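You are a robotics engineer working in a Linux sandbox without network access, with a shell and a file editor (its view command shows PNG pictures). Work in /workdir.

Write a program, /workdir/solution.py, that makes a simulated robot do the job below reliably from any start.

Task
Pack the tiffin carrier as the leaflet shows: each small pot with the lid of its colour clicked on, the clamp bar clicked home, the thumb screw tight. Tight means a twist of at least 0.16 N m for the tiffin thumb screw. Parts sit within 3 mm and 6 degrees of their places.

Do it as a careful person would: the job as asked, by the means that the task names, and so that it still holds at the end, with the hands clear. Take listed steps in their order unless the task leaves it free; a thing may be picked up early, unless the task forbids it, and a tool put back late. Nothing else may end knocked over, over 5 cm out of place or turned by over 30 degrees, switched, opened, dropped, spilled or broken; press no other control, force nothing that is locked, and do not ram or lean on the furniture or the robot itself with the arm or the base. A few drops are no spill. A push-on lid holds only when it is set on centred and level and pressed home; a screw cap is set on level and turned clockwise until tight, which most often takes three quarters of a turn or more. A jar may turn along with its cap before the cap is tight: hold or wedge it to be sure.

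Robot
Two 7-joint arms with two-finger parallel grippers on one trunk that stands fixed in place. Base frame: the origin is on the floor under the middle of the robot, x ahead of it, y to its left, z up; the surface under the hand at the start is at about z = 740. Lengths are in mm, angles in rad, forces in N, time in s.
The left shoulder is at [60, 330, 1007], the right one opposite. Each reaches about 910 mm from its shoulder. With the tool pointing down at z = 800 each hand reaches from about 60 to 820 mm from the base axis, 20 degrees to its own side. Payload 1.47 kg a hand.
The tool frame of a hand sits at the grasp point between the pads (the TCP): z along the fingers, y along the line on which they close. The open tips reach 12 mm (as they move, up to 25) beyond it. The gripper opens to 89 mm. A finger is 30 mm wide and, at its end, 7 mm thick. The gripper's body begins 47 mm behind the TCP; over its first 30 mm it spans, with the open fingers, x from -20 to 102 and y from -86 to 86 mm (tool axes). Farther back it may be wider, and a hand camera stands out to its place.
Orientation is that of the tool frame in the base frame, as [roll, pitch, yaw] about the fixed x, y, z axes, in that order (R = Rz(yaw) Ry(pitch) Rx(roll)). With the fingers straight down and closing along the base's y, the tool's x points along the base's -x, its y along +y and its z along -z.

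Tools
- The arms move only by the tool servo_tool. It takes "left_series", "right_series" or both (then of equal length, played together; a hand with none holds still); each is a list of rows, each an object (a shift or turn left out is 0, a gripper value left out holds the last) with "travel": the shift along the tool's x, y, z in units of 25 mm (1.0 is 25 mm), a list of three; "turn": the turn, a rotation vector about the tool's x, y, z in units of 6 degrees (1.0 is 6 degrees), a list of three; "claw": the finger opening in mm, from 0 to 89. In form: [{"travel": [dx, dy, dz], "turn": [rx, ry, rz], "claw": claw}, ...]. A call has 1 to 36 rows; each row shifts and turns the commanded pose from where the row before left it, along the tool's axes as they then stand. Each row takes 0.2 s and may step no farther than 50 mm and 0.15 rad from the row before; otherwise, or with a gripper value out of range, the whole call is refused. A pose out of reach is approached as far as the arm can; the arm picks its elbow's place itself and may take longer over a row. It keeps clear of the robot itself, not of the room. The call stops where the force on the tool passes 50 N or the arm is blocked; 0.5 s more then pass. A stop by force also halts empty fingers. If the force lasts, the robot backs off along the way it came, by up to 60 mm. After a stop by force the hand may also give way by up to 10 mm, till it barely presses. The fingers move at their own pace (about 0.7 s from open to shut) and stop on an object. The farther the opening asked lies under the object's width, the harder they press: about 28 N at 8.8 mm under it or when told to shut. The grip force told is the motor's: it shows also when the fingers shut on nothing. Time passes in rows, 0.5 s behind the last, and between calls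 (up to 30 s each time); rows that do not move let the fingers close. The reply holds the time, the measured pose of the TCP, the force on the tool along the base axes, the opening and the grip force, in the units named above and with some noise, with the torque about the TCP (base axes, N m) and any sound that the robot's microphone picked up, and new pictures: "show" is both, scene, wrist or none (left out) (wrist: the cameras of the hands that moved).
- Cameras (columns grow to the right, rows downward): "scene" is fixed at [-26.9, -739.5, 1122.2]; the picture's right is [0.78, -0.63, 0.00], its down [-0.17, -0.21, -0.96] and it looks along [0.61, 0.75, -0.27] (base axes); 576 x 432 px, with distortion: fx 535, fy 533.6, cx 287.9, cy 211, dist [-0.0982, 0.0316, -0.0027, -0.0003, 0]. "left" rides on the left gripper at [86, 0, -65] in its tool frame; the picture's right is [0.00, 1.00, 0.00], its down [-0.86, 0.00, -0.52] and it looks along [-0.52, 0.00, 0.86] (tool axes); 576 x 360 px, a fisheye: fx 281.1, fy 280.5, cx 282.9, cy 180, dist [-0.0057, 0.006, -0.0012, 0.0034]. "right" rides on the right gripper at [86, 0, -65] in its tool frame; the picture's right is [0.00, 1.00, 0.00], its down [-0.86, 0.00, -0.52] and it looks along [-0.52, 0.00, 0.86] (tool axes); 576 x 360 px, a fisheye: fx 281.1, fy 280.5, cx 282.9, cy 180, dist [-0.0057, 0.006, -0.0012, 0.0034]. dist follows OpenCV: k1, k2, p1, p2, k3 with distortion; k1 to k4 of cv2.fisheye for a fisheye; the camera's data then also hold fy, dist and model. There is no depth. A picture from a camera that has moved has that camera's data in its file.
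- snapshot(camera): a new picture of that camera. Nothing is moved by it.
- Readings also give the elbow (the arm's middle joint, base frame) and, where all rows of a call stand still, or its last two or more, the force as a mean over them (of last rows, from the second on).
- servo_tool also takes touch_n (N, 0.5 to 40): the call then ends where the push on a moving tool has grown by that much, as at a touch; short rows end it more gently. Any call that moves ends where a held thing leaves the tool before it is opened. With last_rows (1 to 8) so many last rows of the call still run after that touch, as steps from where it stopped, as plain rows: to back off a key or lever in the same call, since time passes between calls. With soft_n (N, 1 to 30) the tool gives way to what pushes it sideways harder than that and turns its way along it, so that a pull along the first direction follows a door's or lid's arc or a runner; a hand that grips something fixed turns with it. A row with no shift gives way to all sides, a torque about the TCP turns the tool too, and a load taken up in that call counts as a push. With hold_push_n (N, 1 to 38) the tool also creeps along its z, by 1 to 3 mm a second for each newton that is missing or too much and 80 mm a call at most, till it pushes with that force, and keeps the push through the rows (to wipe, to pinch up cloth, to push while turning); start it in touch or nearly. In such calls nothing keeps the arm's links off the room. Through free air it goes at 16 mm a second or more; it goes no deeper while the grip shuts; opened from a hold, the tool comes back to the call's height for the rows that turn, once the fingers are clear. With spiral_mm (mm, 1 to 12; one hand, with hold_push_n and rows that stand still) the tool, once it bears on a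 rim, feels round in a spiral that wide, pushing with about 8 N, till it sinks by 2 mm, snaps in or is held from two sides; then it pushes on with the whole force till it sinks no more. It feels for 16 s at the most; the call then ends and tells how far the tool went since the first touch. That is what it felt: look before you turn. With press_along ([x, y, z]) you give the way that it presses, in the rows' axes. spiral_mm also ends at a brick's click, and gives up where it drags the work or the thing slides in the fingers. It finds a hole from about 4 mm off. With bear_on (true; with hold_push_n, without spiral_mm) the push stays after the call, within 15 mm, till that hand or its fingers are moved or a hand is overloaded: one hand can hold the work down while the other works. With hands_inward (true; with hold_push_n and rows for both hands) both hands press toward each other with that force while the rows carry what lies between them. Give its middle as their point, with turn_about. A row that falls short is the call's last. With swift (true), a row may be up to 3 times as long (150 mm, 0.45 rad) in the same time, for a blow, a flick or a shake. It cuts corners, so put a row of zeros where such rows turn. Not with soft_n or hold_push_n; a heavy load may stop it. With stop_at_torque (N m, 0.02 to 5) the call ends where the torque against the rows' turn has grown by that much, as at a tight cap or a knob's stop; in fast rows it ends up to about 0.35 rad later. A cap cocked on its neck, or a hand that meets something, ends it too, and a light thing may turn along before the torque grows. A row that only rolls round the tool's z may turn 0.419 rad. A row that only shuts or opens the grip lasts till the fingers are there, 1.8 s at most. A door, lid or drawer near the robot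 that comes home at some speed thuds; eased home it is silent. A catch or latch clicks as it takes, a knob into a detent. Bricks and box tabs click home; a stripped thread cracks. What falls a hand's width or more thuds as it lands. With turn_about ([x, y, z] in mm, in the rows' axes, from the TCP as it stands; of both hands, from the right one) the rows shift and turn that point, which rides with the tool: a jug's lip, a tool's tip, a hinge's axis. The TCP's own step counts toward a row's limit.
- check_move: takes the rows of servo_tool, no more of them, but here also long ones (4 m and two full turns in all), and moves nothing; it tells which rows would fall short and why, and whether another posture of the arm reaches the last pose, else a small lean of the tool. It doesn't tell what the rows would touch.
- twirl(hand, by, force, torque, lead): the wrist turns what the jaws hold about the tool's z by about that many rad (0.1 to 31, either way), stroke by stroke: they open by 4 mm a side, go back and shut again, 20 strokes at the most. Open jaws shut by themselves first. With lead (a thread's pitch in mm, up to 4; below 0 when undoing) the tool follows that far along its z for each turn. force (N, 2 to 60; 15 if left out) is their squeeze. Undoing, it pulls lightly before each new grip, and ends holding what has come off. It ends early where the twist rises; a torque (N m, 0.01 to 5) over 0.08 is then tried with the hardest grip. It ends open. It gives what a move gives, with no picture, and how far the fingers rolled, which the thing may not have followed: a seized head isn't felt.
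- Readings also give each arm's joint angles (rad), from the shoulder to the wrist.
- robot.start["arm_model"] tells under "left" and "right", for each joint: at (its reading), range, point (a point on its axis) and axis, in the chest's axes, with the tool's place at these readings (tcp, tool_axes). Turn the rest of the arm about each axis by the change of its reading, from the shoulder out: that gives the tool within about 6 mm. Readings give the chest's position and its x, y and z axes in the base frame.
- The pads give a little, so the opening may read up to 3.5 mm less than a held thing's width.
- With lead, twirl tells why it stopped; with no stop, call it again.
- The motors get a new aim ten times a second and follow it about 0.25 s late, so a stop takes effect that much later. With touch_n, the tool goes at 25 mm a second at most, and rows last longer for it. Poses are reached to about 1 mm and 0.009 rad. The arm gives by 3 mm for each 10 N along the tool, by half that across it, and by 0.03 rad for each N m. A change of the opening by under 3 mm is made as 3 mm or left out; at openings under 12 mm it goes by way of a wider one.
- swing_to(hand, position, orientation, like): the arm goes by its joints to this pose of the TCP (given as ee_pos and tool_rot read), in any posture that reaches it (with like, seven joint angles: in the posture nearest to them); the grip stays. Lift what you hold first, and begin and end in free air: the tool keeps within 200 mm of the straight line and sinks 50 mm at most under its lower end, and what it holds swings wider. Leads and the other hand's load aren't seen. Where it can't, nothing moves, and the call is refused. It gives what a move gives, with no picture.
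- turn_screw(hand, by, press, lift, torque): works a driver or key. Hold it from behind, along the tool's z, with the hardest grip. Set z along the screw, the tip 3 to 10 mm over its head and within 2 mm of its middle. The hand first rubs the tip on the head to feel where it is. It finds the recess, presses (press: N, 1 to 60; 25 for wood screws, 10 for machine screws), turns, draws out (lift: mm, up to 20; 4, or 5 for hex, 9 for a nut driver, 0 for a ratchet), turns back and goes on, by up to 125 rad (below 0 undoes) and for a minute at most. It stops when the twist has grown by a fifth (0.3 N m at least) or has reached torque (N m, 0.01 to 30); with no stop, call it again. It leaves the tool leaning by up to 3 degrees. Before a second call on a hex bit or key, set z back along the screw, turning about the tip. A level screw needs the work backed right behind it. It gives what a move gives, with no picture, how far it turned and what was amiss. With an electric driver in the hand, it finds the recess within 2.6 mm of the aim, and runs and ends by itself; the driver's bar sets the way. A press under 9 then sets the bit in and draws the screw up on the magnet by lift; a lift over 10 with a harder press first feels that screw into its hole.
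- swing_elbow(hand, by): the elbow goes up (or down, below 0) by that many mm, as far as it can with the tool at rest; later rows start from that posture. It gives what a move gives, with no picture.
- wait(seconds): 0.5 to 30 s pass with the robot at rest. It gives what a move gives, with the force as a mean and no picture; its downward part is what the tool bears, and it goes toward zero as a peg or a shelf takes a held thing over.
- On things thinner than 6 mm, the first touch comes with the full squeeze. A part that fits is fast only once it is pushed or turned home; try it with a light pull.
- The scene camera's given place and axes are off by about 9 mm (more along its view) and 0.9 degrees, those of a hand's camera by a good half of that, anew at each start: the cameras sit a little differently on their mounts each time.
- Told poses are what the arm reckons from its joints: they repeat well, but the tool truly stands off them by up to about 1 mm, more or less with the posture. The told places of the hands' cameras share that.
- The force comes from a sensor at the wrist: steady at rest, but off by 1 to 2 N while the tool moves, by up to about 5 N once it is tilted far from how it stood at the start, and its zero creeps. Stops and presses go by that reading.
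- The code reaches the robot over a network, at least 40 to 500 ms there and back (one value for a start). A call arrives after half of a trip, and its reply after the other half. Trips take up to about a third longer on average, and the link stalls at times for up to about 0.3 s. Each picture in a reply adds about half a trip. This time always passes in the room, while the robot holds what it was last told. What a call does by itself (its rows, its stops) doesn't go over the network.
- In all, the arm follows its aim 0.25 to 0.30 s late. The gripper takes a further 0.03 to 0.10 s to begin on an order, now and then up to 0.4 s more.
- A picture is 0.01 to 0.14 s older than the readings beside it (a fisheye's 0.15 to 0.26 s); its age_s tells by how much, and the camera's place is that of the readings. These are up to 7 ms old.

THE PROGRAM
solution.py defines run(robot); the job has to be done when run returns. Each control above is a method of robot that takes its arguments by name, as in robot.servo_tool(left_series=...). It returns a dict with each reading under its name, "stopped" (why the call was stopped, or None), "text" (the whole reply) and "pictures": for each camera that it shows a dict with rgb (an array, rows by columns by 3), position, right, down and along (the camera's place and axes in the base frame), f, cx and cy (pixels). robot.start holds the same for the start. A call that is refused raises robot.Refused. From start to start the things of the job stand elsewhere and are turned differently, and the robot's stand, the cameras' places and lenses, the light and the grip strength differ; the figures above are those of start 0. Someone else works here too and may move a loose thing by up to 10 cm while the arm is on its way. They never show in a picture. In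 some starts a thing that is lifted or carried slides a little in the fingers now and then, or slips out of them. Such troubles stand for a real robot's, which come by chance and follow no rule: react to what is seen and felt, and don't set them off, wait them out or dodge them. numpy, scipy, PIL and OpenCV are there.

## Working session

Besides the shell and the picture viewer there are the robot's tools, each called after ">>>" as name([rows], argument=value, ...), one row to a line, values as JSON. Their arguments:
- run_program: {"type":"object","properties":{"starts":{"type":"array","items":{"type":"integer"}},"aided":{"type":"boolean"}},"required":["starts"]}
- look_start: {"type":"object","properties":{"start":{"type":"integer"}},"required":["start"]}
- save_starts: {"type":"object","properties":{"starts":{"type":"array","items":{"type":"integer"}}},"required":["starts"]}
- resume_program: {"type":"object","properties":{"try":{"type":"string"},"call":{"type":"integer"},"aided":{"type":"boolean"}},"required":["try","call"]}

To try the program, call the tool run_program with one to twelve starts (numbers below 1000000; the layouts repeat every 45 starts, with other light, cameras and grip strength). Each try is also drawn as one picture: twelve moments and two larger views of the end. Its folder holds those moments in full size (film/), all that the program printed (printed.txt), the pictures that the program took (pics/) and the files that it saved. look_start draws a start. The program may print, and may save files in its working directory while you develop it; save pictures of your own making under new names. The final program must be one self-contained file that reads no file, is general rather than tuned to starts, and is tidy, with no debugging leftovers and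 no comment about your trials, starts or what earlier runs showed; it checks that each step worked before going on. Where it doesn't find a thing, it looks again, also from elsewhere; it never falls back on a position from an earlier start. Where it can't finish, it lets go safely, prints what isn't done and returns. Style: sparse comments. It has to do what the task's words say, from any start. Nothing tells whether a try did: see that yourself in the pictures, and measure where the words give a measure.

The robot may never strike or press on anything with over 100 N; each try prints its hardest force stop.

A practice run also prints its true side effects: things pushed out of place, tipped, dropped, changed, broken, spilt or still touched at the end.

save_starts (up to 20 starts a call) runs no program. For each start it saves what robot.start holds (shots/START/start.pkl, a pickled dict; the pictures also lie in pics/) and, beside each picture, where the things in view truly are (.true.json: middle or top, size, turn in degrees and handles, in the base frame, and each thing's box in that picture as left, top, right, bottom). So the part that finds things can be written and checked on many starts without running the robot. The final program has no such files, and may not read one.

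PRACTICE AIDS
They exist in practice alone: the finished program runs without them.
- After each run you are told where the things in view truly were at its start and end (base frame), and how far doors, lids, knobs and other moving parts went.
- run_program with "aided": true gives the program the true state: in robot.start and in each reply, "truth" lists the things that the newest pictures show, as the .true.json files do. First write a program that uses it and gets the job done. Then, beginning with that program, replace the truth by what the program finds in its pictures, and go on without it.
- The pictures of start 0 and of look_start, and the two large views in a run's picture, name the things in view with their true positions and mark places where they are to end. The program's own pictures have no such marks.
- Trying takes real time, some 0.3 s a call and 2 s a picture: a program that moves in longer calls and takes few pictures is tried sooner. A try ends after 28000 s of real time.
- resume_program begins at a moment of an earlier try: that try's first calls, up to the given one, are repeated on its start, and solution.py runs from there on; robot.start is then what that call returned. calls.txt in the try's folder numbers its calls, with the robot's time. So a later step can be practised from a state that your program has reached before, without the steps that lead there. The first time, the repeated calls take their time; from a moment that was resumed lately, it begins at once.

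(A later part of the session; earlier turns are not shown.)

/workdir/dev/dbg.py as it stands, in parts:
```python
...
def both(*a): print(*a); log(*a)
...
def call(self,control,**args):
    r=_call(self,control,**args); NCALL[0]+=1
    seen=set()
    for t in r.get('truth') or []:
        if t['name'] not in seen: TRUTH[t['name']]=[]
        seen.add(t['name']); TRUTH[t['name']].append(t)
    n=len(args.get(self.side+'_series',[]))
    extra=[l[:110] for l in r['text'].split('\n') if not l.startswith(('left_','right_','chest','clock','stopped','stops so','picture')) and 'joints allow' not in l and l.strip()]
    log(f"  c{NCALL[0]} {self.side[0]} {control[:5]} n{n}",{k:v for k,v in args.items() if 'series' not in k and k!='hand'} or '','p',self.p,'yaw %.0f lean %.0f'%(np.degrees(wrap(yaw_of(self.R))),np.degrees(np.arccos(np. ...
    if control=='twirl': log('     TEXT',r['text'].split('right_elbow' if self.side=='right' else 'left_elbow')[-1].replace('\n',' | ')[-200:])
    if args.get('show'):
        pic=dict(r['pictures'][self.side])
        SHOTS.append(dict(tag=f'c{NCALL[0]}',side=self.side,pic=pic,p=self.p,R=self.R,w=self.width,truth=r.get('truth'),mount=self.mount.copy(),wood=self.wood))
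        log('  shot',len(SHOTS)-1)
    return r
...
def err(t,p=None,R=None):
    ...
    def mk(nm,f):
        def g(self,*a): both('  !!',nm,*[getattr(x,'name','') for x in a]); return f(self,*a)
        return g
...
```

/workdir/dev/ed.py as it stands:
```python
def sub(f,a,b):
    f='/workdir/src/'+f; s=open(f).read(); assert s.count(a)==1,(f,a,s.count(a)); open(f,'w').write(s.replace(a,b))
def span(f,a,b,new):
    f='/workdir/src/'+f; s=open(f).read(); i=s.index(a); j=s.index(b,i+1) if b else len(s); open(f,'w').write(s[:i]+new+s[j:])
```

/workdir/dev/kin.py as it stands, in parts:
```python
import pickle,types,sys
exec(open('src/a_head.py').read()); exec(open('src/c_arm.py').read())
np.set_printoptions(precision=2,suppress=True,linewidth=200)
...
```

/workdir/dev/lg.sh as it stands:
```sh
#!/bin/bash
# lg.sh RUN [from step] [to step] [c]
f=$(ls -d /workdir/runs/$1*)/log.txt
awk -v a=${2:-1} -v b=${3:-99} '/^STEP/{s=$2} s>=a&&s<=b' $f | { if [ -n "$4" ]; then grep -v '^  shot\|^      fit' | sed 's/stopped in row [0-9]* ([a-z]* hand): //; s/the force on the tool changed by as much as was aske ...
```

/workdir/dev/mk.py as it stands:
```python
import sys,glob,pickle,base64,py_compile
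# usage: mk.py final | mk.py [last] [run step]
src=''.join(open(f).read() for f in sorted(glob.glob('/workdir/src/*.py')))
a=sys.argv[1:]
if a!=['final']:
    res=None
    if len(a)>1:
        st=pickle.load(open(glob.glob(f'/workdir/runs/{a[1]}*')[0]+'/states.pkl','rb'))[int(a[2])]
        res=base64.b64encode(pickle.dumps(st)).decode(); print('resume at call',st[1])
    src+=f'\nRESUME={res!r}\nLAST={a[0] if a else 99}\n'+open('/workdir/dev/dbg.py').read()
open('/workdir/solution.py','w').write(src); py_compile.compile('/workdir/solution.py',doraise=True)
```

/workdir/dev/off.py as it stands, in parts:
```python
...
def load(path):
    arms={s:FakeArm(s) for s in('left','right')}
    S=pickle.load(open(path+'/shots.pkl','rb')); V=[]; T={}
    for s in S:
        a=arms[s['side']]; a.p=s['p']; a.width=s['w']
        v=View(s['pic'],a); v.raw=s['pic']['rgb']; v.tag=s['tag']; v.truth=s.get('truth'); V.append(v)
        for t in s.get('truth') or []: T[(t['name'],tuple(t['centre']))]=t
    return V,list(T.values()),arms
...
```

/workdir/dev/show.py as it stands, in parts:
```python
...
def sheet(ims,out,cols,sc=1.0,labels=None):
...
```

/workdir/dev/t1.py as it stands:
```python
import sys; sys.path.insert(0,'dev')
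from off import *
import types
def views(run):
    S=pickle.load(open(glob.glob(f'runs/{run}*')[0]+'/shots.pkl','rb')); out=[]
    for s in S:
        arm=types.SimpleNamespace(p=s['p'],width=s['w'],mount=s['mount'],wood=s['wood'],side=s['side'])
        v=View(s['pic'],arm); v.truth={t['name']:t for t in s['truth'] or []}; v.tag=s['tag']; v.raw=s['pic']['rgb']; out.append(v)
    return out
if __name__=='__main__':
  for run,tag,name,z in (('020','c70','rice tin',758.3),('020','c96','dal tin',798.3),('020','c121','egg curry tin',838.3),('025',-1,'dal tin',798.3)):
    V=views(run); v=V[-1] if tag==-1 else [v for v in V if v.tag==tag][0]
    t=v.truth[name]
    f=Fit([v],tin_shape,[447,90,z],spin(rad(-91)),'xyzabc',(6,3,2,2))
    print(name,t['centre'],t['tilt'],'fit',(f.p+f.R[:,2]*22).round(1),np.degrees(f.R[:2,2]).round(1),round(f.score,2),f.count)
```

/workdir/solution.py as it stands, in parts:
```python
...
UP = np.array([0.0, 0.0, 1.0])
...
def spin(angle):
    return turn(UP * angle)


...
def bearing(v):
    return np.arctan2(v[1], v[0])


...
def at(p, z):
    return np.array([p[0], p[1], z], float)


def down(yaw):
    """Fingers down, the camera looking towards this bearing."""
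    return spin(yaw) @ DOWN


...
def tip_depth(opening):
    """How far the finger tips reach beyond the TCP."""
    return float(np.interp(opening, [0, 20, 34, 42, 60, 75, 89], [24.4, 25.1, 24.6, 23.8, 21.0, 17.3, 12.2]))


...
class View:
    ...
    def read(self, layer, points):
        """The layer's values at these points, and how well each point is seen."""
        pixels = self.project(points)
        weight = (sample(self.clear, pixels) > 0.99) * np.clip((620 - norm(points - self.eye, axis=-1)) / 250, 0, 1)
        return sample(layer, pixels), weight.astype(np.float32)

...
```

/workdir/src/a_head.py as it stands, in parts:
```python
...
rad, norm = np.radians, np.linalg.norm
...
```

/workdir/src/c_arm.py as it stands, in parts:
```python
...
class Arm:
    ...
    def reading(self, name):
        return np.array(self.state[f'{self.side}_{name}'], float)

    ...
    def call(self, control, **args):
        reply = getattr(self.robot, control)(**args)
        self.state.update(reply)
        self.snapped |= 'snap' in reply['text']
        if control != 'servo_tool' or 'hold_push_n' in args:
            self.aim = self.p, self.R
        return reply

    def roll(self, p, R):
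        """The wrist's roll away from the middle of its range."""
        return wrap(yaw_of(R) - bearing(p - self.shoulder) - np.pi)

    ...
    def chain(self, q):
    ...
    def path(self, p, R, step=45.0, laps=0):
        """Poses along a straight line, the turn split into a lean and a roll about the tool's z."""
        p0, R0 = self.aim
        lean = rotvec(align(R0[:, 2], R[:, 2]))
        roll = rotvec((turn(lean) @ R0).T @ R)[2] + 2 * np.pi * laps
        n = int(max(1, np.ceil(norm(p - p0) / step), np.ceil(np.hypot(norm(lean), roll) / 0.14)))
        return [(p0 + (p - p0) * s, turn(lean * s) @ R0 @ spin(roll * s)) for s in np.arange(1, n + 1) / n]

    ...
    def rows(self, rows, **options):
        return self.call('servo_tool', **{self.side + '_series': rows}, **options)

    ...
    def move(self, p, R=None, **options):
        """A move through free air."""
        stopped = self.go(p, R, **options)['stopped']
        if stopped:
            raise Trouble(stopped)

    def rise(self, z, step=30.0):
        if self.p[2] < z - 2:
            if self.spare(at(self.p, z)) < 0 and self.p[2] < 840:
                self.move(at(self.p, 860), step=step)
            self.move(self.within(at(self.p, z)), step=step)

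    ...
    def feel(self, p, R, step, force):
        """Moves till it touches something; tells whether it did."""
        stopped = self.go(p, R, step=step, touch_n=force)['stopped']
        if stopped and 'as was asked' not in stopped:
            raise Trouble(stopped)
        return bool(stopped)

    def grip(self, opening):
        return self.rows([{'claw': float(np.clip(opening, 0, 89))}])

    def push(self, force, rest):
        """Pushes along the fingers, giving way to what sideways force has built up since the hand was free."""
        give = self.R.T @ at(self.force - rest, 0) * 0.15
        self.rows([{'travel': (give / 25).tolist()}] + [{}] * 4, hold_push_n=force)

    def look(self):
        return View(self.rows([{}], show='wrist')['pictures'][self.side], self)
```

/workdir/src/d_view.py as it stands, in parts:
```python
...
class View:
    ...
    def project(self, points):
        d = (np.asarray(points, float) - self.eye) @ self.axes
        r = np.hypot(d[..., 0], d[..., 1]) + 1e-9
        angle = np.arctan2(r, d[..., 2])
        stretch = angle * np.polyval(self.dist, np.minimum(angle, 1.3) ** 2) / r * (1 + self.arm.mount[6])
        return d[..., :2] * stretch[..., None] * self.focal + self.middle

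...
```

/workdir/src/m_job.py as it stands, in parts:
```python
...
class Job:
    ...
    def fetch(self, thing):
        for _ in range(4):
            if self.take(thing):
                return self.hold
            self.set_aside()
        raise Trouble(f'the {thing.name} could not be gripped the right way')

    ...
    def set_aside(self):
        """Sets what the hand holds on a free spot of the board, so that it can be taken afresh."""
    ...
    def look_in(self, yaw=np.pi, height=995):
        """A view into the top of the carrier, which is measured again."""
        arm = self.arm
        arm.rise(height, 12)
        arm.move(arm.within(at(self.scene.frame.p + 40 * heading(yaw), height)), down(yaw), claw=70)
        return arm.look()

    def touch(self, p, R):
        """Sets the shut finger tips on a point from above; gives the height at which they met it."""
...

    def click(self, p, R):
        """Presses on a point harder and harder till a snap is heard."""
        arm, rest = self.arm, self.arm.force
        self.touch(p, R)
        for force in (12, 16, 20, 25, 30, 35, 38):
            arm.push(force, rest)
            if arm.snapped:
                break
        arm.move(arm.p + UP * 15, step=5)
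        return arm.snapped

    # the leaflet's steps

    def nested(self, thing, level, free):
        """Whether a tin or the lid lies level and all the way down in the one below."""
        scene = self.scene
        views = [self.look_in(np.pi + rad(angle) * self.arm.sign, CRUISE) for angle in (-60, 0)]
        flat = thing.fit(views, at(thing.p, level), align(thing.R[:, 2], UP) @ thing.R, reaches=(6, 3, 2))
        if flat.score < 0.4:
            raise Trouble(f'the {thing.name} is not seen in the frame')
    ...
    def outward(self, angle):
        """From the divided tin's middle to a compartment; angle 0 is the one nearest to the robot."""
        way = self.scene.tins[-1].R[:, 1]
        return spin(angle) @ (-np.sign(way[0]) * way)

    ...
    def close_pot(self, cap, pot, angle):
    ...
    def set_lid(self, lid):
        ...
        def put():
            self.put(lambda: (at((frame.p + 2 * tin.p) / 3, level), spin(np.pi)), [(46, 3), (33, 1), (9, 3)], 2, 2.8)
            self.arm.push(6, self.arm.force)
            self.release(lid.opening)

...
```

```bash
cd /workdir && python3 - <<'E'
import sys; sys.path.insert(0,'dev')
from t1 import *
V={v.tag:v for v in views('029_start3')}
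ims=[]
for t in ('c288','c295','c309','c316','c302','c323'):
    v=V[t]; S=[s for s in pickle.load(open(glob.glob('runs/029_start3*')[0]+'/shots.pkl','rb')) if s['tag']==t][0]
    L=[x for x in S['truth'] if x['name']=='laddoo']
    x=min(L,key=lambda x:norm(np.array(x['centre'])-v.p)) if t not in('c323',) else max(L,key=lambda x:x['centre'][1])
    print(t,{k:x[k] for k in x if k not in('name',)})
    u=v.project(np.array(x['centre'],float)); h=int(0.9*281*2*17/norm(np.array(x['centre'])-v.eye))+8
    im=np.pad(v.raw,((150,150),(150,150),(0,0)))[int(u[1])+150-h:int(u[1])+150+h,int(u[0])+150-h:int(u[0])+150+h]
    ims.append(cv2.resize(im[::-1,::-1].copy(),(360,360),interpolation=cv2.INTER_CUBIC))
sheet(ims,'dev/a.png',3,1.0)
E
```

```text
c288 {'centre': [239.0, -39.0, 768.0], 'size': [34.0, 34.0, 32.0], 'yaw': 81.0, 'tilt': 0, 'foot_top_z': [752.0, 784.0]}
c295 {'centre': [449.0, 58.0, 987.0], 'size': [34.0, 34.0, 32.0], 'yaw': 123.0, 'tilt': 0, 'foot_top_z': [971.0, 1004.0]}
c309 {'centre': [290.0, -407.0, 758.0], 'size': [34.0, 34.0, 32.0], 'yaw': 101.0, 'tilt': 45, 'foot_top_z': [729.0, 786.0]}
c316 {'centre': [445.0, 127.0, 988.0], 'size': [34.0, 34.0, 32.0], 'yaw': -177.0, 'tilt': 45, 'foot_top_z': [960.0, 1016.0]}
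c302 {'centre': [449.0, 58.0, 899.0], 'size': [34.0, 34.0, 32.0], 'yaw': 123.0, 'tilt': 0, 'foot_top_z': [883.0, 915.0]}
c323 {'centre': [446.0, 129.0, 900.0], 'size': [34.0, 34.0, 32.0], 'yaw': -174.0, 'tilt': 37, 'foot_top_z': [873.0, 928.0]}
```

View /workdir/dev/a.png

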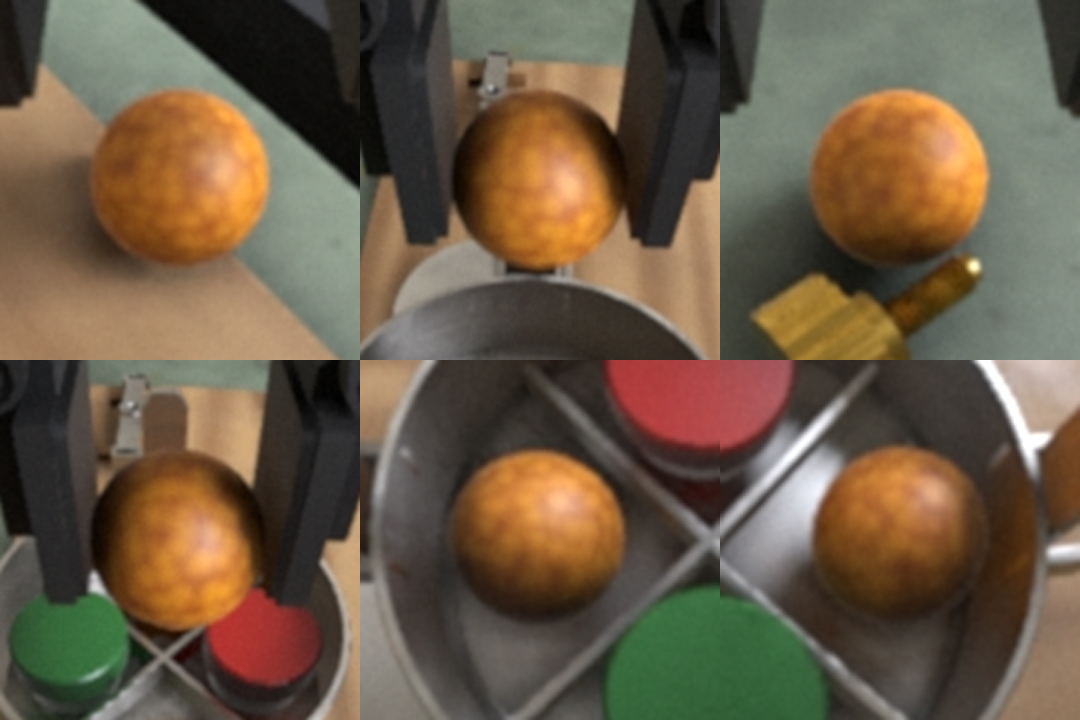

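```bash
cd /workdir && for r in 026_start0 026_start1 027_start1 029_start3 029_start4 029_start6 029_start7 029_start8; do echo == $r; dev/lg.sh $r 9 10 c | awk '/ w 3[0-3]\.[0-9] /' | sed 's/.* p \[[^]]* \([0-9.]*\) *\] yaw.* F \(\[[^]]*\]\) w \([0-9.]*\) \([0-9.]*\) q7 [-0-9.]* *\(TOUCH\)\?.*/\1:\3\/\4\5/' | tr '\n' ' ' | cut -c1-700; echo; done; grep -v "^ *$" runs/029_start6*/printed.txt | head -20
```

```text
== 026_start0
789.3:32.7/5.6 :32.7/5.5 1009.3:32.7/5.1 1008.3:32.7/5.1 1008.6:32.7/5.5 969.9:32.7/5.9 923.8:32.7/5.4 920.2:32.7/5.4TOUCH 792.2:32.0/4.1 817.4:32.0/4.3 1012.4:32.0/4.3 1012.6:32.0/4.1 861.6:32.0/4.3 801.8:32.0/4.9 :32.0/4.0TOUCH 789.2:32.3/3.7 814.6:32.3/3.6 1008.5:32.3/3.5 1009.5:32.3/3.5 1008.7:32.3/3.9 :32.3/3.9 923.9:32.3/3.3 920.2:32.3/4.1TOUCH 

== 026_start1
788.7:32.1/4.2 813.9:32.1/4.4 1008.5:32.1/3.7 1007.9:32.1/4.2 :32.1/4.1 968.9:32.1/3.7 923.3:32.1/3.7 :30.8/25.8TOUCH 789.3:32.4/4.7 :32.4/5.0 1009.6:32.4/5.1 1009.4:32.4/4.3 1009.1:32.4/5.0 970.5:32.4/4.9 924.2:32.4/5.0 920.2:32.4/5.3TOUCH 

== 027_start1

== 029_start3
788.7:32.7/5.4 813.9:32.7/5.2 1009.7:32.7/5.3 1008.1:32.7/5.3 1007.9:32.7/5.3 968.9:32.7/5.6 923.4:32.7/5.3 919.9:32.1/15.9TOUCH :32.1/5.2 802.4:32.1/4.9 1010.2:32.1/5.3 1008.4:32.1/4.8 1007.7:32.1/4.6 968.4:32.1/5.3 924.7:32.1/5.9 919.9:32.1/5.4TOUCH 

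== 029_start4
789.7:32.3/5.5 815.3:32.3/5.3 :32.0/3.9 1009.4:32.0/3.9 1009.8:32.0/4.3 973.7:32.0/4.4 927.7:32.0/4.4 922.1:32.0/4.3TOUCH 922.5:32.0/3.0 947.4:32.0/3.2 1010.4:31.7/3.1 1011.3:31.7/2.5 1011.1:31.7/2.0 972.5:31.7/2.0 926.4:31.7/3.0 923.2:31.7/2.3TOUCH 923.5:32.0/3.7 938.7:32.0/3.6 1011.9:32.0/3.4 1011.7:32.0/3.7 862.6:32.0/3.2 :32.0/3.3 792.5:32.0/3.1TOUCH 789.7:32.7/4.3 814.7:32.7/3.6 1009.7:32.7/3.9 1010.9:32.7/4.3 1009.8:32.7/4.0 969.3:32.7/3.8 :32.7/4.2 920.6:32.7/4.5TOUCH 788.8:32.3/4.8 813.9:32.3/4.9 1009.6:32.3/5.2 1010.4:32.3/4.4 :32.3/5.0 968.7:32.3/4.7 :32.3/4.5TOUCH 1008.2:32.3/4.3 1008.9:32.3/4.9 1008.9:32.3/4.6 969.8:32.3/4.4 :32.3/4.6TOUCH 1009.3:32.3/5.4 1009.1:32.3/5.0 1008.9:3

== 029_start6
789.5:32.3/6.8 814.5:32.0/6.8 1009.1:32.0/6.9 1009.6:32.0/7.1 1009.3:32.0/6.4 970.3:32.0/6.4 934.4:32.0/7.1TOUCH 1009.1:32.0/6.8 1009.3:32.0/6.3 1009.3:32.0/6.9 970.7:32.0/7.2 934.9:32.0/7.3TOUCH 1008.8:32.0/6.4 1009.1:32.0/7.3 1009.1:32.0/6.5 970.:32.0/6.6 933.9:32.0/6.6TOUCH 1009.4:32.0/6.7 1009.2:32.0/6.9 1009.2:32.0/6.6 :32.0/6.3 934.5:32.0/6.8TOUCH 1009.7:32.0/6.9 1009.3:32.0/6.5 1009.4:32.0/6.4 969.6:32.0/6.2 933.9:32.0/6.8TOUCH 1009.5:32.0/6.8 1009.5:32.0/6.4 1009.4:32.0/6.8 970.2:32.0/6.2 932.7:32.0/7.0TOUCH :32.0/6.8 1009.6:32.0/7.3 1009.4:32.0/7.1 969.8:32.0/6.6 :32.0/10.2 920.3:32.0/5.2TOUCH 924.9:30.4/0.1 949.9:30.4/0.0 1013.1:30.4/0.0 1013.4:30.4/0.1 :30.4/0.1 803.1:30.4/0.0 786

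== 029_start7
789.4:32.0/4.7 814.5:32.0/5.0 1009.3:32.0/4.6 1010.7:32.0/4.7 1010.6:32.0/4.5 970.6:32.0/4.8 924.8:32.0/4.1 920.5:32.0/5.0TOUCH 789.9:32.3/5.2 815.7:32.3/5.4 :32.3/5.6 1009.6:32.3/5.4 1009.8:32.3/5.7 970.9:32.3/5.6 924.8:32.3/5.1 920.9:32.3/4.8TOUCH 

== 029_start8
789.3:31.9/4.4 814.5:31.9/3.9 1008.5:31.9/4.1 1008.6:31.9/4.2 1008.4:31.9/4.3 969.9:31.9/4.3 924.3:31.9/4.3 920.4:31.9/4.2TOUCH 789.4:32.5/7.3 :32.5/7.1 1009.4:32.5/6.8 1009.2:32.5/7.3 1009.2:32.5/7.0 970.3:32.5/7.3 924.1:32.5/7.0 920.6:32.5/7.1TOUCH 

  !! set_aside
  !! TROUBLE 327 the first laddoo does not sit in its place
Trouble: the first laddoo does not sit in its place
  !! TROUBLE 417 the first laddoo could not be gripped
Trouble: the first laddoo could not be gripped
  !! set_aside
  !! hunt first laddoo
  !! TROUBLE 481 the first laddoo is not found
Trouble: the first laddoo is not found
  !! TROUBLE 482 stopped in row 12 (left hand): the arm was blocked (forearm on something outside); the commanded pos
Trouble: stopped in row 12 (left hand): the arm was blocked (forearm on something outside); the commanded pose is now the measured one
Not done: the first laddoo in its place; the second laddoo in its place; the lid on; the clamp bar clicked home; the thumb screw in the bar; the thumb screw tight
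  !! TROUBLE 483 stopped in row 1 (left hand): the arm was blocked (forearm on something outside); the commanded pose
Trouble: stopped in row 1 (left hand): the arm was blocked (forearm on something outside); the commanded pose is now the measured one
steps done 9 calls 484 shots 134 1107s
```

```bash
cd /workdir && dev/lg.sh 029_start6 1 1 c | grep -v grasp | cut -c1-210 | head -50
```

```text
STEP 1 the rice tin in the frame
 c43 l n7 p [ 593.3 118.9 1010.3] yaw 142 lean 0 F [ 0. -0.7 -0.3] w 19.5 0.0 q7 -0.1 
 c44 l n1 {'show': 'wrist'} p [ 593. 119. 1010.3] yaw 142 lean 0 F [-0.1 0.1 -0.1] w 19.5 0.0 q7 -0.1 
 take rice tin [615.8 162.8 751.2] err [-0.2 0.8 -0.8] dyaw 0.4 tilt 13/13 sc 0.87 n 192
 c45 l n3 p [592.8 117.2 907.3] yaw 142 lean 13 F [-0.3 -0.6 -0.1] w 19.5 0.0 q7 -0.1 
 c46 l n1 {'show': 'wrist'} p [593.5 118.5 906.5] yaw 142 lean 13 F [ 0.5 0.5 -0.2] w 19.5 0.0 q7 -0.1 
 take rice tin [615.9 162.6 751.2] err [-0.1 0.6 -0.8] dyaw 0.4 tilt 13/13 sc 0.97 n 378
 c47 l n2 p [594.2 120.6 849.4] yaw 142 lean 13 F [0.1 0.2 0.1] w 19.5 0.0 q7 -0.1 
 c48 l n1 {'show': 'wrist'} p [593.7 120.8 848.9] yaw 142 lean 13 F [ 0. -0.1 -0.4] w 19.5 0.1 q7 -0.1 
 take rice tin [615.9 162.6 751.2] err [-0.1 0.6 -0.8] dyaw 0.3 tilt 13/13 sc 0.94 n 532
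 c49 l n2 p [592.4 119.1 834.3] yaw 142 lean 13 F [ 0.2 0.5 -0.3] w 19.5 0.0 q7 -0.1 
 c50 l n8 {'touch_n': 5} p [593.4 118.3 811.4] yaw 142 lean 13 F [-0.3 0.6 1.3] w 19.5 0.3 q7 -0.1 
 c51 l n1 p [593.6 118.2 811.3] yaw 142 lean 13 F [-0.2 0.5 2.6] w 19.5 0.1 q7 -0.1 
 c52 l n1 p [593.6 118.4 810.7] yaw 142 lean 13 F [0.2 0.4 0.5] w 5.6 27.3 q7 -0.1 
 c53 l n4 p [593.5 117.6 835.3] yaw 142 lean 13 F [-0.3 0. -2.9] w 5.6 27.6 q7 -0.1 
 !! set_aside
 c54 l n8 p [ 593.3 117.2 1045.4] yaw 142 lean 13 F [ 0.3 0.1 -2.9] w 5.6 26.9 q7 -0.1 
 c55 l n15 p [ 607.5 184.1 1024.4] yaw -105 lean 0 F [ 0.3 -0.4 -3. ] w 5.6 27.8 q7 1.6 
 c56 l n4 p [607.9 185.5 875.1] yaw -105 lean 0 F [-0.3 -0.1 -3.1] w 5.6 27.1 q7 1.7 
 c57 l n21 {'touch_n': 4.5} p [608. 185.3 814.5] yaw -105 lean 0 F [ 0.1 -0.1 -2.8] w 5.6 27.2 q7 1.7 
 c58 l n25 {'touch_n': 3} p [608.1 185.5 806. ] yaw -105 lean 0 F [ 0. 0.3 -1.6] w 5.6 27.6 q7 1.7 TOUCH
 lower True want [553.8 199.4 752. ] got [553.7 200.2 753.1]
 c59 l n1 p [608.2 185.5 806.1] yaw -105 lean 0 F [0. 0.1 0. ] w 17.9 0.1 q7 1.7 
 c60 l n5 p [607.7 185.4 851.2] yaw -104 lean 0 F [0.2 0.3 0. ] w 17.9 0.0 q7 1.7 
 c61 l n6 p [ 607.2 185.5 1009.3] yaw -104 lean 0 F [-0.5 -0.2 0. ] w 17.9 0.1 q7 1.6 
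 c62 l n6 p [ 601.9 228. 1009.4] yaw -60 lean 0 F [-0.2 -0.2 -0.1] w 20.8 0.1 q7 2.3 
 c63 l n1 {'show': 'wrist'} p [ 602.1 227.7 1009.5] yaw -60 lean 0 F [-0.1 -0.2 0.2] w 20.8 0.1 q7 2.3 
 take rice tin [554. 199.4 752. ] err [ 0. -0.6 0.5] dyaw 0.0 tilt 0/0 sc 1.00 n 190
 c64 l n3 p [603. 225.9 900.2] yaw -61 lean 0 F [-0.5 0.5 0.2] w 20.8 0.2 q7 2.3 
 c65 l n1 {'show': 'wrist'} p [603. 226.1 900.7] yaw -61 lean 0 F [ 0. 0.1 -0.1] w 20.8 0.1 q7 2.3 
 take rice tin [554.3 199.3 752. ] err [ 0.3 -0.7 0.5] dyaw 0.1 tilt 0/0 sc 0.98 n 355
 c66 l n2 p [604.2 226. 844.5] yaw -61 lean 0 F [ 0.1 -0.1 0.4] w 20.8 0.1 q7 2.4 
 c67 l n1 {'show': 'wrist'} p [603.8 226.2 844. ] yaw -61 lean 0 F [0.1 0.5 0.2] w 20.8 0.1 q7 2.4 
 take rice tin [554.6 199.2 752. ] err [ 0.6 -0.8 0.5] dyaw 0.2 tilt 0/0 sc 0.89 n 322
 c68 l n2 p [602.7 226.5 829.2] yaw -61 lean 0 F [-0.3 0.2 0.4] w 20.8 0.0 q7 2.4 
 c69 l n8 {'touch_n': 5} p [603.2 226.5 805.7] yaw -61 lean 0 F [ 0.1 -0.4 0.3] w 20.8 0.1 q7 2.4 
 c70 l n1 p [603. 226.8 805.9] yaw -61 lean 0 F [-0.7 0.4 -0.1] w 5.6 27.6 q7 2.4 
 c71 l n4 p [602.4 227. 831.1] yaw -61 lean 1 F [-0.1 -0.3 -2.7] w 5.6 27.5 q7 2.4 
 c72 l n7 p [ 601.6 227.3 1025. ] yaw -61 lean 1 F [ 0.2 0.4 -3.5] w 5.6 26.9 q7 2.3 
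 c73 l n27 p [ 443.6 -8.5 1026.8] yaw 90 lean 0 F [ 0.1 -0.1 -2.9] w 5.6 27.4 q7 -0.8 
 c74 l n1 {'show': 'wrist'} p [ 443.7 -8.7 1026.5] yaw 90 lean 0 F [ 0. 0.1 -2.7] w 5.6 27.5 q7 -0.8 
 hold rice tin [ -0.7 -56.5 56. ] ax [-0.2 0.3] [500.2 -7.8 970.5] err [ 0.1 1.2 -1. ] dyaw 0.2 tilt 0/1
 carrier True frame [500. -9.3 752. ] err [-0. 0.7 0. ] dyaw 0.0 tilt 0/0
 c75 l n2 {'touch_n': 4.5} p [ 443.8 -10. 1021. ] yaw 90 lean 0 F [-0.1 -0.4 -2.4] w 5.6 28.0 q7 -0.8 
 c76 l n13 {'touch_n': 3.5} p [ 443.7 -9.2 1008.9] yaw 89 lean 0 F [-0.1 -0.2 -3.1] w 5.6 27.5 q7 -0.8 
 c77 l n36 {'touch_n': 4.5} p [443.5 -9.4 900.5] yaw 89 lean 0 F [ 0. -0.3 -2.7] w 5.6 27.6 q7 -0.7 
 c78 l n26 {'touch_n': 4.5} p [442.7 -9.9 823.1] yaw 90 lean 0 F [ 0.7 -0.2 -2.8] w 5.6 27.3 q7 -0.6 
 c79 l n23 {'touch_n': 3} p [443.3 -9.7 812.1] yaw 90 lean 0 F [ 0.1 0.3 -1.4] w 5.6 27.3 q7 -0.6 TOUCH
 lower True want [500. -9.3 758.3] got [499.6 -8.8 755.9]
 c80 l n1 p [443.4 -9.8 812.3] yaw 90 lean 0 F [0.3 0.1 0.2] w 16.0 0.1 q7 -0.6 
```

```bash
cd /workdir && cp -r src src_029 && python3 - <<'E'
import sys; sys.path.insert(0,'dev')
from ed import *
span('src/c_arm.py','    def push(self, force, rest):','    def look(self):','''    def press(self, force):
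        """From a light touch, pushes down till something snaps or the force is reached, and comes back.

        The arm gives way askew under an upright load, so the rows lead along that way and nothing is dragged.
        """
        tcp, _, points, axes = self.chain(self.q)
        J = np.cross(axes, tcp - UP * tip_depth(self.width) - points)
        way = J.T @ J[:, 2]
        travel, rest, steps = self.R.T @ way / way[2] * 2 / 25, self.force[2] - 2, 0
        while steps < 18 and not self.snapped and self.force[2] - rest < force:
            self.rows([{'travel': (-travel).tolist()}, {}])
            steps += 1
        self.rows([{'travel': travel.tolist()}] * steps + [{}])
        self.aim = self.p, self.R

''')
sub('src/c_arm.py',"if control != 'servo_tool' or 'hold_push_n' in args:","if control != 'servo_tool':")
span('src/m_job.py','    def click(self, p, R):',"    # the leaflet's steps",'''    def click(self, p, R):
        """Presses on a point harder and harder till a snap is heard."""
        arm = self.arm
        self.touch(p, R)
        arm.press(38)
        arm.move(arm.p + UP * 15, step=5)
        return arm.snapped

''')
sub('src/m_job.py',"self.arm.push(6, self.arm.force)","self.arm.press(6)")
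sub('dev/dbg.py',"'q7 %.1f'%self.q[6],","'q7 %.1f'%self.q[6],'E%d,%d,%d'%tuple(self.reading('elbow')),")
sub('dev/mk.py',"open('/workdir/solution.py','w')","import os\nif os.environ.get('EXP'): src+=open('/workdir/dev/exp.py').read()\nopen('/workdir/solution.py','w')")
E
cat > dev/exp.py <<'E'

def experiment(job):
    s=job.scene; tin=s.tins[-1]; arm=job.arm
    job.look_in()
    R=down(bearing(job.outward(np.pi/2)))
    if abs(arm.roll(tin.p,R))>1.6: R=R@spin(np.pi)
    arm.move(at(tin.p,980),R)
    arm.grip(0)
    arm.move(at(tin.p,940),R,step=10)
    arm.feel(at(tin.p,905),R,0.7,2)
    both('divider top',arm.p[2]-tip_depth(0),'tin',tin.p)
    arm.rise(1010)
    for cap,pot,a in zip(s.caps,s.pots,(0,np.pi)):
        job.close_pot(cap,pot,a); both(err(cap)); both(err(pot))
    job.fetch(s.laddoos[0]); job.arm.grip(0); job.arm.call('wait',seconds=2); both('w',job.arm.width,job.arm.reading('grasp_force'))
    job.set_aside(); job.arm.rise(1010); job.arm.look(); both(TRUTH['laddoo'])
_steps2=Job.steps
def steps2(job):
    _steps2(job); return [('exp',experiment,(job,))]
Job.steps=steps2
E
EXP=1 python3 dev/mk.py 99 029_start7 7
```

```text
resume at call 210Traceback (most recent call last):
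  File "<stdin>", line 3, in <module>
  File "/workdir/dev/ed.py", line 4, in span
    f='/workdir/src/'+f; s=open(f).read(); i=s.index(a); j=s.index(b,i+1) if b else len(s); open(f,'w').write(s[:i]+new+s[j:])
                           ~~~~^^^
FileNotFoundError: [Errno 2] No such file or directory: '/workdir/src/src/c_arm.py'
```

```bash
cd /workdir && cat dev/ed.py && python3 - <<'E'
import sys; sys.path.insert(0,'dev')
from ed import *
span('c_arm.py','    def push(self, force, rest):','    def look(self):','''    def press(self, force):
        """From a light touch, pushes down till something snaps or the force is reached, and comes back.

        The arm gives way askew under an upright load, so the rows lead along that way and nothing is dragged.
        """
        tcp, _, points, axes = self.chain(self.q)
        J = np.cross(axes, tcp - UP * tip_depth(self.width) - points)
        way = J.T @ J[:, 2]
        travel, rest, steps = self.R.T @ way / way[2] * 2 / 25, self.force[2] - 2, 0
        while steps < 18 and not self.snapped and self.force[2] - rest < force:
            self.rows([{'travel': (-travel).tolist()}, {}])
            steps += 1
        self.rows([{'travel': travel.tolist()}] * steps + [{}])
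        self.aim = self.p, self.R

''')
sub('c_arm.py',"if control != 'servo_tool' or 'hold_push_n' in args:","if control != 'servo_tool':")
span('m_job.py','    def click(self, p, R):',"    # the leaflet's steps",'''    def click(self, p, R):
        """Presses on a point harder and harder till a snap is heard."""
        arm = self.arm
        self.touch(p, R)
        arm.press(38)
        arm.move(arm.p + UP * 15, step=5)
        return arm.snapped

''')
sub('m_job.py',"self.arm.push(6, self.arm.force)","self.arm.press(6)")
sub('../dev/dbg.py',"'q7 %.1f'%self.q[6],","'q7 %.1f'%self.q[6],'E%d,%d,%d'%tuple(self.reading('elbow')),")
sub('../dev/mk.py',"open('/workdir/solution.py','w')","import os\nif os.environ.get('EXP'): src+=open('/workdir/dev/exp.py').read()\nopen('/workdir/solution.py','w')")
E
EXP=1 python3 dev/mk.py 99 029_start7 7
```

```text
def sub(f,a,b):
    f='/workdir/src/'+f; s=open(f).read(); assert s.count(a)==1,(f,a,s.count(a)); open(f,'w').write(s.replace(a,b))
def span(f,a,b,new):
    f='/workdir/src/'+f; s=open(f).read(); i=s.index(a); j=s.index(b,i+1) if b else len(s); open(f,'w').write(s[:i]+new+s[j:])
resume at call 210
```

>>> resume_program(try="029_start7", call=210, aided=true)

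```text
start 7: the program ran to its end; ended at 742 s after 129 calls; force stops 0; side effects: none; picture: runs/030_start7/film.png
truly, at the start (base frame, mm): rice tin middle [635.0, 215.0, 774.0], turned -90.0 degrees; dal tin middle [668.0, 401.0, 774.0], turned 155.0 degrees; egg curry tin middle [475.0, 423.0, 774.0], turned -107.0 degrees; divided tin middle [470.0, 215.0, 774.0], turned -90.0 degrees; chutney pot middle [425.0, 85.0, 764.0], turned -138.0 degrees; laddoo middle [410.0, -349.0, 768.0], turned -168.0 degrees; pickle pot middle [537.0, -80.0, 764.0], turned -25.0 degrees; laddoo middle [568.0, -170.0, 768.0], turned 31.0 degrees; tiffin lid middle [689.0, -129.0, 765.0], turned -35.0 degrees; chutney pot lid middle [395.0, -211.0, 758.0], turned 32.0 degrees; pickle pot lid middle [492.0, 49.0, 758.0], turned -87.0 degrees; tiffin clamp bar middle [635.0, -305.0, 770.0], turned -90.0 degrees; tiffin thumb screw middle [458.0, -276.0, 767.0], turned -125.0 degrees; tiffin frame middle [600.0, 40.0, 856.0], turned -90.0 degrees; tiffin parts board middle [550.0, 40.0, 757.0], turned -90.0 degrees
truly, at the end (base frame, mm): rice tin middle [600.0, 43.0, 780.0], turned 90.0 degrees; dal tin middle [600.0, 43.0, 820.0], turned 90.0 degrees; egg curry tin middle [599.0, 43.0, 860.0], turned -89.0 degrees; divided tin middle [599.0, 42.0, 900.0], turned -89.0 degrees; chutney pot middle [633.0, 44.0, 895.0], turned -177.0 degrees; laddoo middle [542.0, -278.0, 768.0], turned 103.0 degrees; pickle pot middle [565.0, 42.0, 895.0], turned -34.0 degrees; laddoo middle [568.0, -170.0, 768.0], turned 31.0 degrees; tiffin lid middle [689.0, -129.0, 765.0], turned -35.0 degrees; chutney pot lid middle [633.0, 44.0, 904.0], turned 33.0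 degrees; pickle pot lid middle [565.0, 42.0, 904.0], turned -156.0 degrees; tiffin clamp bar middle [635.0, -305.0, 770.0], turned -90.0 degrees; tiffin thumb screw middle [460.0, -278.0, 767.0], turned -36.0 degrees
divider top 894.9 tin [599.   42.8 878.3]
  !! set_aside
[568.2  42.2 899.3] err [3.2 0.2 1.1] dyaw 0.0 tilt 0/0
[566.2  42.  883.3] err [ 1.2 -0.   0.3] dyaw 0.0 tilt 0/0
[632.7  43.9 899.3] err [-0.3 -0.1  1.1] dyaw 0.0 tilt 0/0
[632.5  43.2 883.3] err [-0.5 -0.8  0.3] dyaw 0.0 tilt 0/0
w 30.7 22.5
  !! set_aside
[{'name': 'laddoo', 'centre': [542.0, -278.0, 768.0], 'size': [34.0, 34.0, 32.0], 'yaw': 103.0, 'tilt': 0, 'foot_top_z': [752.0, 784.0]}, {'name': 'laddoo', 'centre': [568.0, -170.0, 768.0], 'size': [34.0, 34.0, 32.0], 'yaw': 31.0, 'tilt': 0, 'foot_top_z': [752.0, 784.0]}]
steps done 0 calls 339 shots 19 277s
```

```bash
cd /workdir && grep -v "^  shot\|fit\|grasp" runs/030_start7/log.txt | sed 's/stopped in row [0-9]* ([a-z]* hand): //; s/the force on the tool changed by as much as was asked.*/TOUCH/; s/ servo//; s/ yaw [-0-9]* lean [0-9]*//' | tr -s ' ' | cut -c1-130 | sed -n '28,62p;84,112p'
```

```text
 c233 r n25 {'touch_n': 3} p [431.3 89. 781.4] F [0.1 0.1 0.6] w 38.3 16.2 q7 -1.6 E141,-148,1228 TOUCH
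 lower True want [430.2 89.9 752. ] got [429. 90.2 752. ]
 c234 r n1 p [431.3 89. 781.3] F [-0.1 0.4 0.5] w 50.2 0.2 q7 -1.6 E141,-148,1228 
 c235 r n5 p [431.4 89.1 826.8] F [0.2 0.4 0.1] w 50.2 0.0 q7 -1.6 E134,-167,1245 
 c236 r n7 p [ 430.3 89.2 1009.8] F [-0.6 0.4 0. ] w 50.2 0.1 q7 -1.7 E113,-216,1275 
 c237 r n13 p [ 431.9 93.9 1009.7] F [-0.3 0.7 -0.4] w 50.2 0.0 q7 -0.1 E122,-202,1268 
 c238 r n1 {'show': 'wrist'} p [ 432. 93.9 1009.6] F [-0.5 0.6 -0.4] w 50.2 0.0 q7 -0.1 E122,-202,1268 
 take pickle pot lid [428.3 89.1 752. ] err [-1.7 -0.9 -0.2] dyaw 0.0 tilt 0/0 sc 0.68 n 72
 c239 r n4 p [431.6 93.3 872.9] F [-0.7 0.6 0.2] w 50.2 0.1 q7 -0.2 E128,-172,1249 
 c240 r n1 {'show': 'wrist'} p [431.2 93.4 873.1] F [-0.3 0.4 -0.2] w 50.2 0.0 q7 -0.2 E129,-173,1249 
 take pickle pot lid [429.2 90.2 752. ] err [-0.8 0.2 -0.2] dyaw 0.0 tilt 0/0 sc 0.80 n 144
 c241 r n2 p [432.5 94.9 816.1] F [ 0. 0.8 -0.5] w 50.2 0.0 q7 -0.2 E139,-153,1233 
 c242 r n1 {'show': 'wrist'} p [432.5 94.4 816.2] F [-0.3 0.4 0.2] w 50.2 0.0 q7 -0.2 E139,-153,1233 
 take pickle pot lid [429.5 90.4 752. ] err [-0.5 0.4 -0.2] dyaw 0.0 tilt 0/0 sc 0.80 n 144
 c243 r n2 p [432.6 94.1 802.5] F [-0.5 0.4 0.3] w 50.2 0.1 q7 -0.2 E141,-149,1227 
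 c244 r n8 {'touch_n': 5} p [432.3 94.1 778.5] F [-0.1 0.4 0.1] w 50.2 0.1 q7 -0.3 E147,-140,1219 
 c245 r n1 p [432. 94.3 778.8] F [ 0. 0.5 -0.2] w 39.3 17.1 q7 -0.3 E148,-140,1218 
 c246 r n4 p [432. 94.1 803.6] F [-0.2 0.5 -0.2] w 39.3 16.7 q7 -0.2 E140,-148,1228 
 c247 r n7 p [ 432.1 93.5 1004.6] F [-0.6 0.7 -0.3] w 39.3 17.0 q7 -0.1 E124,-199,1266 
 c248 r n7 p [ 571.6 43.4 1005.2] F [-0.4 1.1 0.2] w 39.3 16.9 q7 0.4 E201,-162,1209 
 c249 r n1 {'show': 'wrist'} p [ 571.6 42.9 1005.3] F [-0.1 0.4 -0.2] w 39.3 16.6 q7 0.4 E202,-164,1209 
 hold pickle pot lid [-5.2 0. 26.8] ax [-0.1 -0.1] [566.3 42.9 978.5] err [ 0.3 -0.1 0.3] dyaw 0.0 tilt 0/0
 carrier True divided tin [599.1 42.8 878.3] err [0.1 0.8 0.8] dyaw -0.3 tilt 0/0
 c250 r n16 {'touch_n': 3.5} p [571.5 42.4 957.1] F [-0.3 1. 0.2] w 39.3 15.9 q7 0.4 E195,-156,1207 
 c251 r n11 {'touch_n': 3.0} p [571.4 42.5 937.3] F [-0.6 0.5 0.1] w 39.3 16.6 q7 0.4 E194,-153,1204 
 c252 r n26 {'touch_n': 2.0} p [571.8 42.6 925.9] F [-0.5 0.8 0.8] w 39.3 16.4 q7 0.4 E194,-152,1204 TOUCH
 lower True want [566.2 42. 899.3] got [566.5 42.6 899.1]
 c253 r n1 p [571.8 42.6 925.8] F [-0.5 0.7 0.1] w 43.6 0.1 q7 0.4 E194,-151,1203 
 c254 r n3 p [571.4 42.7 945.2] F [0. 0.5 0.1] w 43.6 0.1 q7 0.4 E194,-155,1206 
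 c255 r n1 p [571.4 42.7 945.4] F [-0.1 0.9 -0.1] w 0.0 21.2 q7 0.4 E195,-155,1207 
 c256 r n1 p [566.2 42.7 942.1] F [0.1 0.8 0. ] w 0.0 22.3 q7 0.4 E188,-154,1211 
 c257 r n13 {'touch_n': 2} p [566.9 42.7 935.4] F [0.2 0.9 0.8] w 0.0 21.8 q7 0.4 E189,-154,1210 TOUCH
 c258 r n2 p [565.8 42.4 934.9] F [0.3 0.7 3. ] w 0.0 22.2 q7 0.4 E188,-155,1211 
 c259 r n2 p [565.4 42.2 934.7] F [1. 0.7 5.5] w 0.0 22.6 q7 0.4 E186,-155,1211 
 c260 r n2 p [565.1 42.4 934.9] F [0.6 0.7 8.2] w 0.0 21.8 q7 0.4 E186,-155,1212 
 c278 r n3 p [ 393.6 -210.1 1010. ] F [-0.5 0.5 -0.1] w 51.2 0.0 q7 0.8 E35,-441,1282 
 c279 r n1 {'show': 'wrist'} p [ 393.6 -210.1 1010.1] F [-0.5 0.2 -0.1] w 51.2 0.0 q7 0.8 E35,-441,1282 
 take chutney pot lid [ 392.8 -210.2 750.6] err [-0.9 0.6 -1.7] dyaw 0.0 tilt 13/0 sc 1.00 n 62
 c280 r n4 p [ 393.6 -209.7 872.5] F [-0.5 1. -0.4] w 51.2 0.1 q7 0.5 E95,-356,1302 
 c281 r n1 {'show': 'wrist'} p [ 393.6 -209.6 873. ] F [-0.4 1. -0.1] w 51.2 0.1 q7 0.5 E94,-357,1301 
 take chutney pot lid [ 393.5 -210.3 749.5] err [-1. 0.7 -2.7] dyaw 0.0 tilt 4/0 sc 0.86 n 143
 c282 r n2 p [ 391.1 -210.1 815.6] F [-0.5 1.2 -0.4] w 51.2 0.0 q7 0.4 E99,-342,1301 
 c283 r n1 {'show': 'wrist'} p [ 390.6 -210.3 815.3] F [-0.5 0.9 0. ] w 51.2 0.0 q7 0.4 E99,-342,1301 
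 take chutney pot lid [ 393.5 -210.3 749.5] err [-1.1 0.6 -2.7] dyaw 0.0 tilt 4/0 sc 0.86 n 214
 c284 r n2 p [ 390.8 -210.3 800.5] F [-0.6 0.7 -0.1] w 51.2 0.0 q7 0.3 E106,-323,1301 
 c285 r n9 {'touch_n': 5} p [ 390.2 -209.6 776. ] F [-1.1 0.3 1.5] w 51.2 0.7 q7 0.2 E117,-289,1296 
 c286 r n1 p [ 390.2 -209.6 776. ] F [-0.8 0.4 1.9] w 51.2 0.3 q7 0.2 E117,-289,1296 
 c287 r n1 p [ 390.3 -211. 775.9] F [-0.4 1. 0.5] w 51.2 0.0 q7 0.2 E117,-289,1296 
 c288 r n1 p [ 391.3 -211. 777.4] F [-0.5 -1.5 4.3] w 39.6 16.7 q7 0.2 E117,-289,1296 
 c289 r n4 p [ 391.7 -211.6 802.6] F [-0.6 0.8 0. ] w 39.6 16.7 q7 0.3 E105,-324,1301 
 c290 r n7 p [ 391.1 -212.2 1004.9] F [-0.6 0.6 -0.2] w 39.6 16.9 q7 0.6 E49,-438,1283 
 c291 r n12 p [ 617.4 36.5 1005.3] F [-0.4 0.6 0.7] w 39.6 16.8 q7 0.4 E255,-164,1160 
 c292 r n1 {'show': 'wrist'} p [ 617.7 37. 1004.7] F [-0.5 0.2 -0.1] w 39.6 16.4 q7 0.4 E254,-164,1160 
 hold chutney pot lid [ 3.5 -0.2 27.6] ax [-0.1 0.2] [621.2 37.2 977.1] err [-1.8 0.2 -2.1] dyaw 0.0 tilt 0/4
 carrier True divided tin [599.1 42.5 878.3] err [0.1 0.5 0.8] dyaw -0.3 tilt 0/0
 c293 r n17 {'touch_n': 3.5} p [628.3 43.8 957. ] F [-0.4 0.4 -0.2] w 39.6 16.3 q7 0.4 E256,-157,1148 
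 c294 r n10 {'touch_n': 3.0} p [628. 44. 937.9] F [-0.4 0.8 0.2] w 39.6 16.8 q7 0.4 E250,-153,1152 
 c295 r n26 {'touch_n': 2.0} p [627.9 43.9 925.4] F [-0.2 0.7 1.1] w 39.6 17.0 q7 0.4 E248,-151,1152 TOUCH
 lower True want [632.5 43.2 899.3] got [631.4 44.1 897.8]
 c296 r n1 p [627.9 44. 925.3] F [-0.2 0.2 0.1] w 43.9 0.0 q7 0.4 E247,-151,1152 
 c297 r n3 p [627.8 44. 945. ] F [-0.1 0.7 -0.2] w 43.9 0.0 q7 0.4 E253,-155,1151 
 c298 r n1 p [627.9 44. 945.2] F [-0.4 0.5 0.1] w 0.0 23.1 q7 0.4 E253,-155,1151 
 c299 r n1 p [631.1 43.8 942.2] F [-0.7 0.8 0.2] w 0.0 22.4 q7 0.4 E256,-155,1147 
 c300 r n13 {'touch_n': 2} p [632.2 44.1 935.2] F [-0.4 0.4 0.3] w 0.0 21.8 q7 0.4 E255,-154,1145 TOUCH
```

```bash
cd /workdir && grep -v "^  shot\|fit\|grasp" runs/030_start7/log.txt | sed 's/stopped in row [0-9]* ([a-z]* hand): //; s/the force on the tool changed by as much as was asked.*/TOUCH/; s/ servo//; s/ yaw [-0-9]* lean [0-9]*//; s/ w [0-9.]* [0-9.]* q7 [-0-9.]* E[-0-9,]*//' | tr -s ' ' | cut -c1-130 | awk '/^ c26[0-9]|^ c27[0-3]|^ c30[0-9]|^ c31[0-4]/'
```

```text
 c260 r n2 p [565.1 42.4 934.9] F [0.6 0.7 8.2] 
 c261 r n2 p [564.8 42.2 934.8] F [ 0.3 1. 10.4] 
 c262 r n2 p [564.7 42.1 934.7] F [ 0.1 0.7 11.8] 
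 c263 r n2 p [564.7 41.8 934.3] F [ 0.5 1.3 14.1] 
 c264 r n2 p [564.4 41.7 934.2] F [ 1. 0.7 16.5] 
 c265 r n2 p [563.9 41.4 934.3] F [ 1.2 1.3 18.5] 
 c266 r n2 p [563.6 41.2 934.2] F [ 0.6 1.2 21.3] 
 c267 r n2 p [563.4 40.9 934. ] F [ 0.6 1.6 23.2] 
 c268 r n2 p [563.3 40.7 933.9] F [ 0.2 1.2 25.8] 
 c269 r n2 p [563.3 40.6 933.3] F [ 1.9 2. 26.6] ['heard: snap']
 c270 r n13 p [566.5 42.7 934.8] F [-0.3 0.6 -0.2] 
 c271 r n3 p [566. 42.7 950. ] F [-0.3 0.8 0.1] 
 c272 r n4 p [565.7 42.5 995.7] F [-0.4 0.6 0.2] 
 c273 r n1 p [559.1 40.6 994.8] F [0. 0.7 0.1] 
 c300 r n13 {'touch_n': 2} p [632.2 44.1 935.2] F [-0.4 0.4 0.3] TOUCH
 c301 r n2 p [630.8 43.7 935.1] F [-0.3 0.5 2.7] 
 c302 r n2 p [631. 43.5 934.9] F [-0.2 0.6 5.2] 
 c303 r n2 p [631. 43.4 934.8] F [-0.5 0.4 7.1] 
 c304 r n2 p [630.8 43.6 934.7] F [-0.2 0.2 9.2] 
 c305 r n2 p [630.3 43.3 934.6] F [ 0.1 1.1 11.3] 
 c306 r n2 p [630.2 43.2 934.4] F [ 0.1 1. 13.1] 
 c307 r n2 p [630.2 43.1 934.3] F [-0.6 0.4 15.1] 
 c308 r n2 p [630. 42.8 934.2] F [ 0.3 1.4 17.1] 
 c309 r n2 p [629.7 43. 934. ] F [ 1. 0.5 19.3] 
 c310 r n2 p [629.6 43. 933.2] F [ 1.3 0.6 20.6] ['heard: snap']
 c311 r n11 p [631.6 43.9 934.4] F [0. 0.4 0.1] 
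 c312 r n3 p [631.6 44.3 949.8] F [-0.5 0.4 -0.1] 
 c313 r n4 p [622.6 37.7 995.3] F [-0.3 0.6 -0.1] 
 c314 r n2 p [559.8 41. 996.7] F [-0.2 0.8 0.2] 
```

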